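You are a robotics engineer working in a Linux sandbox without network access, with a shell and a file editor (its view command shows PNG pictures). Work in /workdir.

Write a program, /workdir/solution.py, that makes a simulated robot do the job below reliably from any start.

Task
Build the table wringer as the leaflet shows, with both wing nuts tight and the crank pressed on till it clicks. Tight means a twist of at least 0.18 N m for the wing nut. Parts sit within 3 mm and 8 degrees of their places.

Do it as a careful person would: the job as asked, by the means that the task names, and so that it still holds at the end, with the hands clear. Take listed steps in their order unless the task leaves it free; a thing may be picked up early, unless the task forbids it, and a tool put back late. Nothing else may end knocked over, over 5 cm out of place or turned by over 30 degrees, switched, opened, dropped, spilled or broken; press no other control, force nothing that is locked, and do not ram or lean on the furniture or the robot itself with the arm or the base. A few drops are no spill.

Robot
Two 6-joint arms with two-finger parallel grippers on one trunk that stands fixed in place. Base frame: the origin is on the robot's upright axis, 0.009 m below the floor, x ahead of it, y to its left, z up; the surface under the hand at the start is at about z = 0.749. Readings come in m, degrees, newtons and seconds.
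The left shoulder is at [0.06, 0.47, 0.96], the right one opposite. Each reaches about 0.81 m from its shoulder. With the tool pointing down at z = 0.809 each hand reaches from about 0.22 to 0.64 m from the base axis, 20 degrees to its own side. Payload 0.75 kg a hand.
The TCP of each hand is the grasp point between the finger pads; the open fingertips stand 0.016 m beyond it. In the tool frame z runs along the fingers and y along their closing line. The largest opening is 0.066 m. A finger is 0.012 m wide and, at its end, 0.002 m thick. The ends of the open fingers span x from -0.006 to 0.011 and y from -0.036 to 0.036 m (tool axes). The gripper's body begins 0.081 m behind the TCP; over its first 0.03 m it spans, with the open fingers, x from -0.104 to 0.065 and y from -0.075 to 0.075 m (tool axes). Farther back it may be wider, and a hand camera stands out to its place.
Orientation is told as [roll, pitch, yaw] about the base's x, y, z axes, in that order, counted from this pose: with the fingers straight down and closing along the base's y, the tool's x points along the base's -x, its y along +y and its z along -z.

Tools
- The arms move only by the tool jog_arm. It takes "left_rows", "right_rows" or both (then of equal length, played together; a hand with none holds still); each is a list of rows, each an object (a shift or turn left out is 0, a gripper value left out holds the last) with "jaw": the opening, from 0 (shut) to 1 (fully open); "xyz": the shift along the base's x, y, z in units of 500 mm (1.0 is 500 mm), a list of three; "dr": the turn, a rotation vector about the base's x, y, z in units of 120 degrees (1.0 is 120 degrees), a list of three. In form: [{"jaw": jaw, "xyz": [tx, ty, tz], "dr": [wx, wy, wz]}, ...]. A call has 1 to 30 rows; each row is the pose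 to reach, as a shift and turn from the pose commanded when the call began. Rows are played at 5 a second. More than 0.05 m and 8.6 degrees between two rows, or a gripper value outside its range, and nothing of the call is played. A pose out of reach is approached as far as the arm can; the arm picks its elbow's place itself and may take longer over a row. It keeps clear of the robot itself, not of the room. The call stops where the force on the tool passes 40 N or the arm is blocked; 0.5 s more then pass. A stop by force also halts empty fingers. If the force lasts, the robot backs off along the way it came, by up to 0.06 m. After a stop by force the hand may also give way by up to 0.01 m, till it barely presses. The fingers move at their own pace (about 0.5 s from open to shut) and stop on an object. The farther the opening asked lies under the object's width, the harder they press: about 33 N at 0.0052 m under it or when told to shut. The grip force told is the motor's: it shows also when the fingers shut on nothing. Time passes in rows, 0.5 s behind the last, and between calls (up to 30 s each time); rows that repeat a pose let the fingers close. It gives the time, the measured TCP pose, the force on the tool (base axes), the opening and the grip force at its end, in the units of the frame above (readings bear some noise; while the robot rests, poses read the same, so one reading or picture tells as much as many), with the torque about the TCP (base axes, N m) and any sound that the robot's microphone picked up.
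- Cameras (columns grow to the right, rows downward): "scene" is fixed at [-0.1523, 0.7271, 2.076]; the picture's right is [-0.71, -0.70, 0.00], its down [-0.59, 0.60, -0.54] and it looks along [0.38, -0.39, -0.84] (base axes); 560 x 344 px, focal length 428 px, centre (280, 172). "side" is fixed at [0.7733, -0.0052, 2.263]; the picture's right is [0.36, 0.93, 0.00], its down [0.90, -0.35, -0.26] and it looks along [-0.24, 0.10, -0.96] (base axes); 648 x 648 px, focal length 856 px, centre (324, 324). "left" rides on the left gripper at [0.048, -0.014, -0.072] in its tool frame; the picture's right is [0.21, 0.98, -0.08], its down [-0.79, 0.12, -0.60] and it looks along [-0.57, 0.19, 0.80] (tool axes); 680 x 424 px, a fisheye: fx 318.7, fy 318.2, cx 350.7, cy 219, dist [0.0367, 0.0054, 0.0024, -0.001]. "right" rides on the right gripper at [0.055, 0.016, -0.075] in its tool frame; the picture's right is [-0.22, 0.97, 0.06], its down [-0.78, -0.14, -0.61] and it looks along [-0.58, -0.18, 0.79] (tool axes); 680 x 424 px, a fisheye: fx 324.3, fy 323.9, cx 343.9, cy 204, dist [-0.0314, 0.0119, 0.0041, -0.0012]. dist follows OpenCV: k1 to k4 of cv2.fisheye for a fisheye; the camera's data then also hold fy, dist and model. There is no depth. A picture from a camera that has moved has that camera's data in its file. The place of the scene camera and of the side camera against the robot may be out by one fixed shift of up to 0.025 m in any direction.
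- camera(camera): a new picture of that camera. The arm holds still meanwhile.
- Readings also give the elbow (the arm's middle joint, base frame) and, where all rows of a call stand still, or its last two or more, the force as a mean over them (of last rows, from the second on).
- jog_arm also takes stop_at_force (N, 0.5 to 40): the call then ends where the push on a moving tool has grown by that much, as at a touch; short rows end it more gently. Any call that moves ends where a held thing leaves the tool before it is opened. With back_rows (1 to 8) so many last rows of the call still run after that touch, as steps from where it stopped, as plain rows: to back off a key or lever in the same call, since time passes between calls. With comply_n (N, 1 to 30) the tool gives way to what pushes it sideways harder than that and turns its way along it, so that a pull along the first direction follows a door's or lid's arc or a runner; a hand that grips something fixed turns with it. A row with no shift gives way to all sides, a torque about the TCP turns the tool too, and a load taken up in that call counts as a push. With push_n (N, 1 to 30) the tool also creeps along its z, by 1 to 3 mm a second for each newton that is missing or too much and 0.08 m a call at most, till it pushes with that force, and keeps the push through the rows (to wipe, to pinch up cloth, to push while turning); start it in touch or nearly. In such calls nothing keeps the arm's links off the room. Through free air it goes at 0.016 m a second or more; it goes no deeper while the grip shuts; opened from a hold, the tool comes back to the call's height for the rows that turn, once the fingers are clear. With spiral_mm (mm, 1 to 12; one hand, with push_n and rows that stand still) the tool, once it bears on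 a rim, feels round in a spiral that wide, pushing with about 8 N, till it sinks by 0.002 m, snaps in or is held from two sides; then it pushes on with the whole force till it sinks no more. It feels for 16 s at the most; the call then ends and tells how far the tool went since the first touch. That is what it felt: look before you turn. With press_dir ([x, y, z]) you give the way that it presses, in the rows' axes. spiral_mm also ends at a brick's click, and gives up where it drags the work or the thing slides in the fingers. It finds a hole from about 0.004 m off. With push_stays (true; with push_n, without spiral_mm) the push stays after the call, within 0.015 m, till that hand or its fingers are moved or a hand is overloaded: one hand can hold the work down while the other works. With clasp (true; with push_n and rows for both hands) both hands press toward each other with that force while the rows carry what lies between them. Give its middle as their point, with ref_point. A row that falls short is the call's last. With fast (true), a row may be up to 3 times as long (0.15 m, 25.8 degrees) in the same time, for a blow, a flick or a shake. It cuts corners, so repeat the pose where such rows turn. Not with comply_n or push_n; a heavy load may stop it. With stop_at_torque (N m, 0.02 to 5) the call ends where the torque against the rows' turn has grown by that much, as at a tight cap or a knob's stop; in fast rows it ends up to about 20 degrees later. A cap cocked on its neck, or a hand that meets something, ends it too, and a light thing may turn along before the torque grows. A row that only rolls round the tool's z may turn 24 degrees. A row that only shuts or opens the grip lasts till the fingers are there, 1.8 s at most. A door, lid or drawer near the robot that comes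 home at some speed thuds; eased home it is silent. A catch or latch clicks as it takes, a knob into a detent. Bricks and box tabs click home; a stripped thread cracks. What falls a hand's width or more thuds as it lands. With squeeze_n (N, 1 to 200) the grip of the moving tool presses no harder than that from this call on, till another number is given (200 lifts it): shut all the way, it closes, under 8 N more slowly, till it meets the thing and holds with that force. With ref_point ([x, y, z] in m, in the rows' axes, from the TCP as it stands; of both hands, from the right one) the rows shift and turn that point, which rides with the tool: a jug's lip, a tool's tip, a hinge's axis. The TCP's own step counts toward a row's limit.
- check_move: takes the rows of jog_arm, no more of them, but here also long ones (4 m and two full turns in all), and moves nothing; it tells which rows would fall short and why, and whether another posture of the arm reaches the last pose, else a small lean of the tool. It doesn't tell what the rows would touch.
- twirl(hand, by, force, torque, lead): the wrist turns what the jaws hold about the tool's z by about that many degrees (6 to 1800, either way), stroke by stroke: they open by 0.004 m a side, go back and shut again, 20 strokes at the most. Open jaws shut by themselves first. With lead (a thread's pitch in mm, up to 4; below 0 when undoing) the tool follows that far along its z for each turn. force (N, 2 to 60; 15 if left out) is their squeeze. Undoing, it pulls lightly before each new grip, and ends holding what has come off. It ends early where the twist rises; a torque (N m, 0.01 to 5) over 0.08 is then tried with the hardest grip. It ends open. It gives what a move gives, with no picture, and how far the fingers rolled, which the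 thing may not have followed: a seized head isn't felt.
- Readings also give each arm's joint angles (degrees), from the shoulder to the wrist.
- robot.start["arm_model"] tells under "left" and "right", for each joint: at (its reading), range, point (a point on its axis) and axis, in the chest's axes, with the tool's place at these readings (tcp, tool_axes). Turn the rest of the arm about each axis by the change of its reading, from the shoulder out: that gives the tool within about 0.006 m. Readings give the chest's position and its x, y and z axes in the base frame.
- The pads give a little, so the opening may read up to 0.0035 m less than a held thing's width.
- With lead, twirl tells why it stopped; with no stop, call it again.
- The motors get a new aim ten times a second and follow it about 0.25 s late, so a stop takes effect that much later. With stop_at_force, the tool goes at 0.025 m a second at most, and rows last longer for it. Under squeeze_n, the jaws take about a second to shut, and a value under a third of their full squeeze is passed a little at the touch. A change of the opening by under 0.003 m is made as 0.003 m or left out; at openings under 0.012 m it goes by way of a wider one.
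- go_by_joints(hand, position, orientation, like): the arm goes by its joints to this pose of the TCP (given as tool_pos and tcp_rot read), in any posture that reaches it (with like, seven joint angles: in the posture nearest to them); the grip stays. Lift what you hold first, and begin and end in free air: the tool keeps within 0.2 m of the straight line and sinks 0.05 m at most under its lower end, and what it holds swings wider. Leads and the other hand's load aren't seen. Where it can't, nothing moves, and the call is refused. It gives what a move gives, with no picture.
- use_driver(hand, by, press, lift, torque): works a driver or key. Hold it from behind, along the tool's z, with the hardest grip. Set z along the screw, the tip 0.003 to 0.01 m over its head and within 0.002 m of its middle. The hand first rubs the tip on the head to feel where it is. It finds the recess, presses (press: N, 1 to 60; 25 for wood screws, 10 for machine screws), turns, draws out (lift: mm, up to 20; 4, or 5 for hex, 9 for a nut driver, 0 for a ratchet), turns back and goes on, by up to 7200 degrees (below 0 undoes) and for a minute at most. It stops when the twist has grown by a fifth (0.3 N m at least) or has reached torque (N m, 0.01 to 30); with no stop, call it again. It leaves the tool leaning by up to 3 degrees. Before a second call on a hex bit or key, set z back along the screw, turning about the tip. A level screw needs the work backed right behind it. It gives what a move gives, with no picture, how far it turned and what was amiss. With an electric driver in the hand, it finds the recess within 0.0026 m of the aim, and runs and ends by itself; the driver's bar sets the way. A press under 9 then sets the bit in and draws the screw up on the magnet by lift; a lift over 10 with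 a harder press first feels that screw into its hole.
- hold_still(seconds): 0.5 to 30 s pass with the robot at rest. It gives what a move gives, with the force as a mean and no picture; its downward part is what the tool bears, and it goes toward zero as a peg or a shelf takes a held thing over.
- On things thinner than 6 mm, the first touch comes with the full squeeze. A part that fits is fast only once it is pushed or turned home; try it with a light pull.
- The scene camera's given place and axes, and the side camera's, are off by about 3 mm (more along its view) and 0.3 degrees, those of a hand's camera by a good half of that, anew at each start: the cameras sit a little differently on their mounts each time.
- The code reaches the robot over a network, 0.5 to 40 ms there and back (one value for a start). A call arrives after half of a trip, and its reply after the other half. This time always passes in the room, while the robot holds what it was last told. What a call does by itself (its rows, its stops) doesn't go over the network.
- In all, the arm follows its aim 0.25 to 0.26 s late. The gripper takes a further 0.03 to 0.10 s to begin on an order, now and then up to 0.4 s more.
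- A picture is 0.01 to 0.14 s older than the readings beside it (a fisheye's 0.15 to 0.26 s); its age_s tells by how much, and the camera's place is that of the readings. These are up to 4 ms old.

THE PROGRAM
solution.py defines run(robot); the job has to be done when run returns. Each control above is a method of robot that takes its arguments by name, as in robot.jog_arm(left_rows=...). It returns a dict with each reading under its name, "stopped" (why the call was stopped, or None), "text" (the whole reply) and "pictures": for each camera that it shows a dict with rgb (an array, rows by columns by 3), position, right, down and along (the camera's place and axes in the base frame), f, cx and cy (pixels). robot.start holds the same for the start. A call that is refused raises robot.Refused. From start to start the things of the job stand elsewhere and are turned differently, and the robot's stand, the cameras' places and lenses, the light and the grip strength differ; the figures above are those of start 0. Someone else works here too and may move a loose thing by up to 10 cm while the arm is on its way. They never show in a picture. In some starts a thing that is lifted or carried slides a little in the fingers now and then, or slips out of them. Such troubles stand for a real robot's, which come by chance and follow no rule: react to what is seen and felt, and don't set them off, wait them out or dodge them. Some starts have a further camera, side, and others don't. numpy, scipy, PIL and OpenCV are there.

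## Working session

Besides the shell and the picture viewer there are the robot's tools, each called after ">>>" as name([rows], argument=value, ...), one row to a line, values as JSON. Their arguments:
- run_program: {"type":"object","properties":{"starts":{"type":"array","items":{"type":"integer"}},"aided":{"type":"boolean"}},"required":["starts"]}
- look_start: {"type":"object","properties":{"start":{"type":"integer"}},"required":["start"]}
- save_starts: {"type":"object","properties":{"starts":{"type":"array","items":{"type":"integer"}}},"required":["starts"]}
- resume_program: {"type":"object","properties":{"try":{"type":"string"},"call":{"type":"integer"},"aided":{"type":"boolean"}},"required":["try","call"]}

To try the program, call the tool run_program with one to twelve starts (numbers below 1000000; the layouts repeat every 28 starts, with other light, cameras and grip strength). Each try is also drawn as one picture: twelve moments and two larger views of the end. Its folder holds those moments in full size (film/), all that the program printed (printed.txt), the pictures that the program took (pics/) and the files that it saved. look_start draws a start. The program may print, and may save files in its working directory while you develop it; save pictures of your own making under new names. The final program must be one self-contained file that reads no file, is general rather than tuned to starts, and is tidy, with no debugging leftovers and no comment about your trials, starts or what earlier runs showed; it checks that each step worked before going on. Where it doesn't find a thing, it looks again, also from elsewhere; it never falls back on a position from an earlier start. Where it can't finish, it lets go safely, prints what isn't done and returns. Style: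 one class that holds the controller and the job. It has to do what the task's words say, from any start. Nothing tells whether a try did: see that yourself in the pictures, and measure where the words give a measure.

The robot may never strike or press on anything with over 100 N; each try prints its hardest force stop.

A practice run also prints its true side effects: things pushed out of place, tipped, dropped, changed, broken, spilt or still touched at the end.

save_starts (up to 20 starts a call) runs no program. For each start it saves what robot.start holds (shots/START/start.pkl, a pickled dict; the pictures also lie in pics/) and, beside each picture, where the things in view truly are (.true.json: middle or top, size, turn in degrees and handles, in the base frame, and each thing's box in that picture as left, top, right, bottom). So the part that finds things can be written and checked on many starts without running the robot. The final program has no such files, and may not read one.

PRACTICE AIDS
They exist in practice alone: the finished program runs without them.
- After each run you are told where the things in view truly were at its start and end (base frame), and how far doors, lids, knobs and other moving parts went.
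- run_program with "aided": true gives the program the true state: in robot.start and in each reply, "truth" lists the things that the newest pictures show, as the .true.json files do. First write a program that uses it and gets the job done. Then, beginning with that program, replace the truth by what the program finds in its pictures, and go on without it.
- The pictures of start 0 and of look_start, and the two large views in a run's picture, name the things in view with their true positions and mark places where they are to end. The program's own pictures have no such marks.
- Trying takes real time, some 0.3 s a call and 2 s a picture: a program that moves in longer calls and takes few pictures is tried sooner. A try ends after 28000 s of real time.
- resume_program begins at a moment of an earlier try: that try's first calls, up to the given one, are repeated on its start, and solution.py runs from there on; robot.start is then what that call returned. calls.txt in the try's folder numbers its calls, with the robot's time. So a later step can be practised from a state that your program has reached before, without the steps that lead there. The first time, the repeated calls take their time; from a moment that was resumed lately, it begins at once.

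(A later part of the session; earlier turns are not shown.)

```bash
cd /workdir && ls . dev src runs | head -120 && wc src/*.py && cat src/k_fasten.py src/l_job.py dev/x4.py
```

```text
.:
__pycache__
dev
pics
runs
shots
solution.py
src
start0

dev:
a.png
b.png
base0.py
c1.py
c2.py
c3.py
c4.py
c5.py
c6.py
c7.py
c8.py
cal.py
ed.py
harness.py
kin.py
lg
lib.py
lo
m1.py
m2.py
m3.py
mk
o0.txt
o1.txt
obs18.pkl
off18.pkl
p1.py
p2.py
pall
par
plan_view.py
t1.py
t10.py
t11.py
t12.py
t13.py
t14.py
t15.py
t16.py
t17.py
t18.py
t2.py
t20.py
t21.py
t3.py
t4.py
t5.py
t6.py
t7.py
t8.py
t9.py
tl
util.py
x1.py
x2.py
x3.py
x4.py
x5.py

runs:
002_start1
004_start2
005_start2
006_start18
007_start13
008_start10
008_start12
008_start17
008_start20
008_start3
008_start8
009_start13
009_start18
009_start2
010_start56
010_start57
010_start60
010_start62
010_start65
010_start70
010_start71
010_start74
010_start75
010_start78
010_start80
010_start83
011_start17
012_start17
013_start17
014_start17
015_start17
015_start20
016_start28
016_start29
016_start30
016_start31
016_start32
016_start33
016_start34
016_start35
016_start36
016_start37
016_start38
016_start39
017_start28
017_start33
017_start35
018_start28
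   144    560   4127 src/a_geom.py
   144    896   7278 src/b_shape.py
   213   1443  10036 src/c_parts.py
   122    759   5782 src/d_arm.py
   241   1483  12011 src/e_see.py
   194   1340  10381 src/f_find.py
   293   2014  15077 src/f_plan.py
    84    599   4788 src/f_tow.py
   143    843   7279 src/g_move.py
   274   1686  15627 src/h_look.py
    63    371   3773 src/i_plan.py
   233   1403  12909 src/j_handle.py
    93    684   5756 src/k_fasten.py
    44    182   1811 src/l_job.py
  2285  14263 116635 total

    # ------------------------------------------------------------ nuts and crank

    def turn(self, arm, nut, grip, *angles, free=False):
        """Rolls the tool clockwise about a nut's axis; gives the twist that it then exerts."""
        self.line(arm, *nut @ rz(-np.array(angles, float)) @ grip, pace=0.07, free=free)
        return -read_tool(self.reply, arm.name)[:3, 2] @ self.reply[arm.name + "_moment"]

    def start_nut(self, arm, seat):
        """Turns a nut, held by the tips of its wings, onto its stud until it bears a pull."""
        lined_up, entry, _ = np.array(STAGES["wing nut"]) * self.scale * MM
        seats = seat @ rz(np.arange(0, 360, 5))
        seat = seats[np.abs(solve(arm, self.frame.pose @ seats @ inv(arm.hold))[:, 5] + 155).argmin()]
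        for aside in SIDESTEPS:
            aim = shift(*aside) @ seat
            self.travel(arm, self.frame.pose @ shift(z=lined_up + 0.012) @ aim @ inv(arm.hold))
            base = self.line_up(arm, shift(z=lined_up) @ aim)
            pressed, grip = base @ shift(z=entry - 0.009) @ aim, inv(arm.hold)
            if leeway(solve(arm, shift(z=0.012) @ pressed @ rz(-np.arange(0, 311, 31)) @ grip)).min() < -3:
                raise Setback("it sits askew in the fingers")
            self.lower(arm, base, aim, entry + 0.002, entry - 0.009, pace=0.004)
            self.turn(arm, pressed, grip, 100, 200, 310)
            resting = arm.tool
            self.line(arm, shift(z=0.009) @ resting, pace=0.006, free=False)
            self.trace("pulltest", None, arm.load, gap(arm.tool, resting))
            if arm.tool[2, 3] - resting[2, 3] < 0.0045:
                self.line(arm, resting, pace=0.006, free=False)
                arm.load.pose = level(resting @ arm.hold, (resting @ arm.hold)[2, 3])
                return self.release(arm)
            self.withdraw(arm, up=0.02)
        raise Setback("its thread does not catch")

    def tighten(self, nut):
        """Runs a nut down by its boss; where that slips, the fingers' edges drive its wings."""
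        arm, form, opening = self.arms["left"], nut.kind.form, nut.kind.grips[0].opening
        grip = shift(z=0.0105) @ DOWN @ inv(TIP)
        axis = nut.pose @ rz(solve(arm, nut.pose @ grip)[5])   # angles about it are the wrist's roll
        self.travel(arm, axis @ shift(z=0.03) @ grip, opening)
        view = self.look(arm)
        floor = (self.see_frame(view) @ seat_of("wing nut", nut.end, self.scale))[2, 3]
        found = max((track(view, expect(form, nut.pose @ rz(yaw), (1.5, 1.5, 1.5, 0.3, 0.3, 8)),
                           self.bodies(nut), 300) for yaw in range(0, 180, 20)), key=lambda f: f.score)
        self.trace("nut", view, nut, found)
        roll, twist = wrap(heading(axis[:3, 0]) - heading(found.pose[:3, 0]) + 150, 180) - 60, 0
        self.turn(arm, axis @ shift(z=0.03), grip, roll, free=True)
        for _ in range(22):
            self.turn(arm, axis, grip, (arm.joints[5] + roll) / 2, roll, free=True)
            self.settle(arm, axis @ rz(-roll) @ grip, 2, 1)
            self.set_jaws(arm, 0)
            self.trace("boss w%.1f" % (arm.width * 1e3), None, nut, gap(arm.tool, shift(z=floor - axis[2, 3]) @ axis @ rz(-roll) @ grip))
            if not 0.009 < arm.width < 0.02:
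                raise Setback("the fingers missed its boss")
            twist = 0
            while twist < TIGHT and roll < (60 if twist < SNUG else 152):
                roll += 45 if twist < SNUG else 8
                twist = max(twist, self.turn(arm, axis, grip, roll))
                self.trace("twist %.2f" % twist, None, nut, gap(arm.tool, axis @ rz(-roll) @ grip))
            self.set_jaws(arm, opening)
            nut.pose = axis @ rz(90 - roll + 38 * (twist >= TIGHT))
            if twist >= TIGHT:
                break
            roll -= 180 if twist < SNUG else 195
            axis[2, 3] = max(axis[2, 3] - PITCH / 2, floor)
        self.withdraw(arm, back=0.04)
        return twist >= TIGHT

    def slip_crank_on(self, arm, seat):
        """Slides the crank's hub onto the shaft, nearing it in steps that the joints learn from."""
        crank = arm.load
        lined_up, entry, _ = np.array(STAGES["crank"]) * self.scale * MM
        seat = shift(x=(inv(self.frame.pose) @ self.named("cream roller")[0].pose)[0, 3]) @ seat
        self.travel(arm, self.frame.pose @ shift(x=lined_up) @ seat @ inv(arm.hold))
        for aside in SIDESTEPS:
            aim = shift(0, *2 * aside[::-1]) @ seat
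            for ahead in (18, 13, 9, 6, 3.5):
                if ahead in (18, 9):
                    base = self.see_frame(self.check_load(arm))
                self.line(arm, base @ shift(x=entry + ahead * MM) @ aim @ inv(arm.hold), pace=0.004)
                self.trace("near", None, crank, gap(inv(base) @ arm.tool @ arm.hold, aim))
            self.line(arm, base @ shift(x=entry - 0.009) @ aim @ inv(arm.hold), pace=0.004, free=False)
            self.trace("enter", None, crank, gap(inv(base) @ arm.tool @ arm.hold, seat))
            if gap(inv(base) @ arm.tool @ arm.hold, seat)[0] < entry - 0.005:
                self.line(arm, base @ seat @ inv(arm.hold), pace=0.004, free=False)
                return self.press_home(arm, base, seat)
            self.line(arm, base @ shift(x=lined_up) @ seat @ inv(arm.hold), pace=0.01)
        raise Setback("it does not go on")

    def push(self, arm, tool, force):
        """Holds the tool at a pose and leads the soft joints so that the fingertips exert a force."""
        joints = solve(arm, tool)
        led = joints + np.degrees(levers_of(arm.name, joints) @ force / STIFFNESS)
        count = 4 + int(np.abs(led - arm.aim).max() / 2)
        return self.follow(arm, np.linspace(arm.aim, led, count)[1:], free=False)

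    # ------------------------------------------------------------ the job

    def persist(self, step, *args, tries=12):
        """Repeats a step until it tells that it is done, getting over setbacks on the way."""
        why = "it takes too many attempts"
        for _ in range(tries):
            try:
                if step(*args):
                    return
            except (Setback, self.robot.Refused) as setback:
                why = str(setback)
                self.trace("setback", None, None, why)
                self.recover()
        raise Setback(why)

    def clear_away(self, thing):
        self.advance(thing)
        return not any(thing is other for other in self.in_the_way())

    def draw_frame_near(self):
        """Slides the frame towards where the left hand can work on it upright, clearing its way."""
        pulls = self.next_pulls()[1]
        self.swept = [self.frame.pose, *(pose for pull in pulls for pose in pull.poses)]
        for thing in self.in_the_way():
            with suppress(Setback):
                self.persist(self.clear_away, thing, tries=4)
        self.swept = []
        if pulls:
            self.pull_frame(pulls[0])
            self.trace("pulled", None, self.frame, gap(self.frame.pose, pulls[0].poses[-1]))
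        return not pulls

    def fit_part(self, thing):
        """Takes a part one step on; tells whether it is then seen to sit in its place."""
        if not self.advance(thing):
            return False
        error = self.seat_error(thing)
        for _ in range(4):
            if "roller" in thing.kind.name and abs(error[0]) > 1.3 * MM and error[2] < 3 * MM:
                self.slide_roller(thing, -error[0])
                error = self.seat_error(thing)
        thing.seated = sits(error)
        return thing.seated
RESUME=['/workdir/runs/030_start48/ck_in_1116.pkl']
def main(J):
    arm=J.arms['left']; base=J.base; seat=J.crank_seat
    t=J.named('crank')[0]; R=J.named('cream roller')[0]; G=J.named('grey roller')[0]
    def say(f):
        F=J.reply['left_ft_force']; left=gap(inv(base)@arm.tool@arm.hold,seat); J.look(arm)
        log(f,F,six(left),'w%.1f'%(arm.width*1e3),true_rel(J,t)[:36],true_rel(J,R)[:18],true_rel(J,G)[:6])
    off=shift(0,-.001,.0015)
    J.set_jaws(arm,arm.width+.005); J.note(J.robot.hold_still(seconds=3)); say('open'); J.set_jaws(arm,0); say('shut'); checkpoint(J,'hang')
    for f,a in ((3,0),(5,0),(7,0),(7,10),(7,20),(7,30),(7,10),(7,-10),(7,-20),(7,-30),(7,0),(12,0),(16,0),(20,0),(0,0)):
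        x=gap(inv(base)@arm.tool@arm.hold,seat)[0]
        J.push(arm,base@off@shift(x=x)@seat@rz(a)@inv(arm.hold),-base[:3,0]*f); say((f,a))
```

```bash
cd /workdir && cat src/g_move.py dev/harness.py dev/x3.py
```

```text
# ---------------------------------------------------------------- the controller and the job

# Poses high over the table: azimuth, radius, tilt and roll, as for the left hand.
OUTLOOKS = [(22, 0.44, 5, 0), (10, 0.22, -15, -25), (-15, 0.24, -15, 0), (-55, 0.36, -12, 25),
            (-50, 0.49, 10, 0), (-25, 0.5, 12, -20), (-5, 0.42, -10, 0)]
PARKED = (5, 0.24, -5, 0)
SIDESTEPS = MM * np.array([(0, 0), (0, 0), (1, 0), (-1, 0), (0, 1), (0, -1), (2, 0), (-2, 0)])
RUB = MM * np.array([(5, 0, -2), (-5, 0, -2), (0, 4, -2), (0, -4, -2), (4, 0, -2), (-4, 0, -2), (0, 0, -1)])
SNUG, TIGHT, PITCH = 0.13, 0.42, 1 * MM   # twists in N m: a nut begins to bear, and is surely tight
SPOT_CORNERS = np.array([(x, y, 0.003) for x in (-0.012, 0.012) for y in (-0.012, 0.012)])


class Setback(Exception):
    """A step did not work out."""


class WringerJob:
    def __init__(self, robot):
        self.robot = robot
        self.arms = {name: Record(name=name, bias=np.zeros(11), lens_shift=SAME, tint=None,
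                                  sag=np.zeros(6), load=None, command=None) for name in HANDS}
        for hand, arm in self.arms.items():
            arm.mount = inv(read_tool(robot.start, hand)) @ camera_of(robot.start["pictures"][hand])[1]
        self.table, self.scale, self.busy = 0.74, 1.0, None
        self.sightings, self.things, self.swept = [], [], []
        self.note(robot.start)

    # ------------------------------------------------------------ moving

    def note(self, reply):
        self.reply = reply
        for arm in self.arms.values():
            arm.joints = postures(arm.name, read_tool(reply, arm.name))
            arm.tool = biased(arm.name, arm.bias, arm.joints)
            arm.width = reply[arm.name + "_width"]
        return reply

    def learn_sag(self, arm, travel):
        """Learns how far the joints rest from their command, friction aside."""
        lag = arm.joints - postures(arm.name, arm.command)
        shown = np.where(np.abs(travel) > 0.13, lag + np.sign(travel) * PLAY,
                         np.clip(arm.sag, lag - PLAY, lag + PLAY))
        arm.sag = arm.sag + (0.85 if norm(travel) > 10 else 0.6) * (shown - arm.sag)
        arm.aim = arm.joints

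    def reset_command(self, arm, joints):
        """Goes to a posture by an absolute order, after which the commanded pose is known."""
        pose = forward(arm.name, joints)
        turn = Rotation.from_matrix((pose @ DOWN)[:3, :3]).as_euler("xyz", degrees=True)
        side = -OUTWARD[arm.name]
        like = np.insert(joints * [side, 1, 1, side, 1, side], 2, 0)
        self.note(self.robot.go_by_joints(hand=arm.name, position=pose[:3, 3].tolist(),
                                          orientation=turn.tolist(), like=like.tolist()))
        arm.command, arm.aim, arm.sag, arm.in_step = pose, arm.joints, arm.joints - joints, True

    def follow(self, arm, path, opening=None, free=True, **options):
        """Plays postures as rows, leading each joint by its sag and friction.

        free tells that the move ends without touching anything. Gives why it stopped, if it did.
        """
        orders, mark, before = [], arm.aim, arm.joints
        lead = np.clip(postures(arm.name, arm.command) + arm.sag - arm.aim, -PLAY, PLAY) * 0.7
        for joints in path:
            going = np.abs(joints - mark) > 0.05
            before = np.where(going & ((joints - mark) * lead < 0), mark, before)
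            lead = np.where(going, np.sign(joints - mark) * PLAY, lead)
            mark = np.where(going, joints, mark)
            orders.append(forward(arm.name, joints - arm.sag + lead))
        jaw = {} if opening is None else {"jaw": float(np.clip(opening / OPEN, 0, 1))}
        for first in range(0, len(orders), 30):
            poses = [arm.command, *orders[first:first + 30]]
            strides = norm(np.reshape([gap(b, a) for a, b in zip(poses, poses[1:])], (-1, 2, 3)))
            fast = {"fast": True} if (strides > (0.049, 0.148)).any() else {}
            rows = [{"xyz": (step[:3] / 0.5).tolist(), "dr": (np.degrees(step[3:]) / 120).tolist(),
                     **jaw} for step in (gap(pose, arm.command) for pose in poses[1:])]
            self.note(self.robot.jog_arm(**{arm.name + "_rows": rows}, **fast, **options))
            arm.command, arm.aim = poses[-1], path[-1]
            if self.reply["stopped"]:
                self.lose_step(arm)
                return self.reply["stopped"]
        if free:
            self.learn_sag(arm, arm.joints - before)
        return None

    def lose_step(self, arm):
        """After a stop the robot commands the pose that it has reached."""
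        arm.command, arm.aim, arm.in_step = forward(arm.name, arm.joints - arm.sag), arm.joints, False

    def line(self, arm, *poses, pace=0.03, **options):
        """Moves the tool straight from pose to pose."""
        rows = [arm.aim]
        for pose in poses:
            start = biased(arm.name, arm.bias, rows[-1])
            step = gap(pose, start)
            path = solve(arm, np.array([moved(start, t * step) for t in np.linspace(0, 1, 25)]))
            if leeway(path).min() < min(-4, leeway(path[0])):
                raise Setback("it is out of reach")
            rows.extend(paced(arm.name, path, pace))
        return self.follow(arm, rows[1:], **options)

    def settle(self, arm, pose, within=1.0, tries=3, free=True):
        """Corrects the tool until it is within some millimetres of a pose, sideways above all."""
        for _ in range(tries):
            error = gap(pose, arm.tool)
            if norm(error[3:]) < np.radians(0.7 * within):
                error[3:] = 0
            if norm(error * [1, 1, 0.35, 0.03, 0.03, 0.03]) < within * MM:
                return
            goal = solve(arm, moved(arm.tool, error))
            self.follow(arm, paced(arm.name, np.linspace(arm.aim, goal, 3), 0.015), free=free)

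    def take_turn(self, arm):
        """Only one arm at a time leaves its parking place."""
        if self.busy is not None and self.busy is not arm:
            self.go_aloft(self.busy, PARKED)
        self.busy = arm

    def travel(self, arm, pose, opening=None):
        """Moves the tool to a pose by a route that keeps it and its load clear of everything."""
        self.take_turn(arm)
        goal = solve(arm, pose)
        if leeway(goal) < -4:
            raise Setback("it is out of reach")
        carried = finger_points(max(arm.width, opening or 0))
        if arm.load:
            carried = np.vstack([carried, apply(arm.hold, sketch(arm.load.kind.form))])
        route = safest_route(arm, goal, carried, self.ground(arm.load))
        if self.follow(arm, paced(arm.name, route, 0.04 if arm.load else 0.06), opening):
            raise Setback("the arm was stopped on its way")
        if not arm.in_step:
            self.reset_command(arm, postures(arm.name, arm.command))

    def go_aloft(self, arm, outlook):
        azimuth, radius, tilt, roll = outlook
        side = OUTWARD[arm.name]
        pose = polar(arm.name, side * azimuth, radius, 1.08, tilt, side * roll)
        if arm.command is None:
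            self.reset_command(arm, solve(arm, pose))
        else:
            self.travel(arm, pose, OPEN)
        self.busy = None if outlook is PARKED else arm

import sys,pickle,traceback,os,copy
np.set_printoptions(suppress=True,linewidth=220,precision=1)
class Spy:
    def __init__(s,r): s.r=r; s.n=0; s.start=r.start; s.Refused=r.Refused; s.truth={}; s.last=r.start; s.seen=[]; s.t=r.start.get('time_s',0); s.keep(r.start)
    def keep(s,o):
        if o.get('truth'): s.now=o['truth']; s.seen.append((s.n,o['truth']))
    def __getattr__(s,name):
        f=getattr(s.r,name)
        def g(**k):
            s.n+=1; o=f(**k); s.keep(o); s.last=o; s.t=o.get('time_s',s.t)
            if o.get('stopped'): log('  STOP',name,o['stopped'])
            for l in o.get('text','').split('\n'):
                if any(w in l for w in('sound','hear','click','thud','crack','microph')) or (name=='twirl' or 'push_n' in k) and not l.startswith(('left_','right_','chest','time')): log('  TEXT',l)
            return o
        return g
def log(*a): print('%4d %4.0f'%(SPY.n,SPY.t),*a,flush=True)
def six(g): return (np.asarray(g)*[1e3,1e3,1e3,57.3,57.3,57.3]).round(1)
def state(J): return {k:v for k,v in J.__dict__.items() if k not in('robot','reply')}
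def checkpoint(J,name):
    pickle.dump(state(J),open('ck_%s_%d.pkl'%(name,SPY.n),'wb')); log('== checkpoint',name,'cpu %.0f'%time.process_time())
def raw(v): return Record(hand=v.hand,lens=v.lens,joints=v.joints,rgb=v.rgb,width=v.width,n=getattr(v,'n',0))
VIEWS=[]
_snap=WringerJob.snap
def snap(J,arm):
    v=_snap(J,arm); v.n=SPY.n; r=raw(v); r.rgb=None; r.things=[(t.kind.name,t.pose) for t in J.things]; r.hold=getattr(arm,'hold',None) if arm.load else None; r.load=arm.load and arm.load.kind.name; r.bias=arm.bias; VIEWS.append(r); return v
WringerJob.snap=snap
def trace(J,what,view,thing,x):
    if what=='setback': log('SETBACK',x); return
    n=thing.kind.name[:5]
    if what=='width': return
    if what=='leg':
        T=thing.pose@x.twin@x.grip.pose; log('LEG',n,x.arm.name,'cost %.1f'%x.cost,'at',middle(thing)*1e3,'tilt %.0f'%angle(T[:3,2],[0,0,-1]),'odd' if not x.grip.width else 'seat' if x.stop is None else x.stop[:3,3]*1e3); return
    if view is None: log(' ',what,n,six(x),true_rel(J,thing) if what=='SEAT' else ''); return
    a=J.arms[view.hand]; old=a.tool@a.hold if what=='load' else thing.pose; new=nearest_twin(thing.kind,x.pose,old); B=inv(a.tool@TIP)
    log(' ',what,n,'s%.0f w%.0f n%d'%(x.score*100,x.weakest*100,x.count),six(gap(B@new@inv(old)@inv(B),SAME) if what=='load' else gap(new,old)),'dw %.1f'%((a.width-a.grip.width)*1e3) if what=='load' else '')
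    z=2; im=cv2.resize((255*(view.rgb[...,::-1]/255.)**.8).astype(np.uint8),None,fx=z,fy=z,interpolation=cv2.INTER_CUBIC) if getattr(view,'im',None) is None else view.im; view.im=im
    for p in edges_in(view,thing.kind.form,x.pose,J.bodies(thing),2.5).pixels: cv2.circle(im,tuple(np.round((p+.5)*z-.5).astype(int).tolist()),1,(255,255,0) if what=='frame' else (255,0,255),-1)
    cv2.imwrite('v%04d.jpg'%view.n,im,[1,80])
WringerJob.trace=trace
_follow=WringerJob.follow; MOVES=open('moves.txt','w')
def follow(J,arm,path,*a,**k):
    q=arm.joints; r=_follow(J,arm,path,*a,**k); T=biased(arm.name,arm.bias,path[-1]); B=inv(rz(path[-1][0]))
    print(SPY.n,sys._getframe(1).f_code.co_name,sys._getframe(2).f_code.co_name,len(path),'dq',path[-1]-q,'eq',arm.joints-path[-1],'err',six(gap(B@arm.tool,B@T)),'sag',arm.sag,'q',arm.joints,'lag',(arm.joints-postures(arm.name,arm.command))*10,arm.name,k.get('free',True),file=MOVES,flush=True); return r
WringerJob.follow=follow
TN={'frame':'frame','leaflet':'leaflet','bar':'top bar','pan':'drip','grey roller':'grey top','cream roller':'cream','rest':'rest','crank':'crank','buffer':'buffer','brass block':'brass','wing nut':'nut','bearing':'bearing'}
def true_rel(J,t):
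    T=[o for _,x in SPY.seen for o in x]
    if not T: return ''
    f=[o for o in T if 'frame' in o['name']][-1]; F=shift(*f['centre'][:2],f['foot_top_z'][0])@rz(heading(J.frame.pose[:3,0])); S=seat_of(t.kind.name,t.end,J.scale); c=apply(S,t.kind.form.centre)
    O=[o for o in SPY.now if TN[t.kind.name] in o['name']]
    if not O: return 'unseen'
    o=min(O,key=lambda o:norm(apply(inv(F),np.array(o['centre']))-c)); return '%s tilt %s yaw %s z %s'%((apply(inv(F),np.array(o['centre']))-c)*1e3,o['tilt'],o['yaw'],o['foot_top_z'])
def run(robot):
    global SPY
    sys.stdout=open('out.txt','w'); SPY=Spy(robot)
    if 'RESUME' in globals():
        J=WringerJob.__new__(WringerJob); J.robot=SPY; r=robot.start if 'left_tool_pos' in robot.start else SPY.hold_still(seconds=0.5)
        C=[(f,pickle.load(open(f,'rb'))) for f in RESUME]
        f,c=min(C,key=lambda c:sum(norm(c[1]['arms'][h].joints-postures(h,read_tool(r,h))) for h in HANDS)); J.__dict__.update(c); J.note(r); SPY.n+=int(f[:-4].split('_')[-1]); log('resumed',f)
        if hasattr(J,'kinds'):
            J.kinds=make_kinds(J.scale)
            for t in J.things:
                if t.kind.name in STAGES or t is J.frame: t.kind=J.kinds[t.kind.name]; t.grudges=0
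        if 'fixup' in globals(): fixup(J)
    else: J=WringerJob(SPY)
    try: main(J)
    except Exception: traceback.print_exc(file=sys.stdout)
    finally:
        checkpoint(J,'end'); pickle.dump((VIEWS,SPY.seen),open('views.pkl','wb')); sys.stdout.flush()
def main(J):
    J.map_table(); checkpoint(J,'map'); log('missing',[t.kind.name for t in J.things if t.pose is None])
    J.persist(J.draw_frame_near); p=J.frame.pose; J.persist(J.study_frame); log('study',six(gap(J.frame.pose,p)),J.residuals)
    for n in list(STAGES)[:7]:
        for t,e in zip(J.named(n),SIDES):
            checkpoint(J,n[:3]+str(e)); t.end=e
            J.persist(J.fit_part,t)
```

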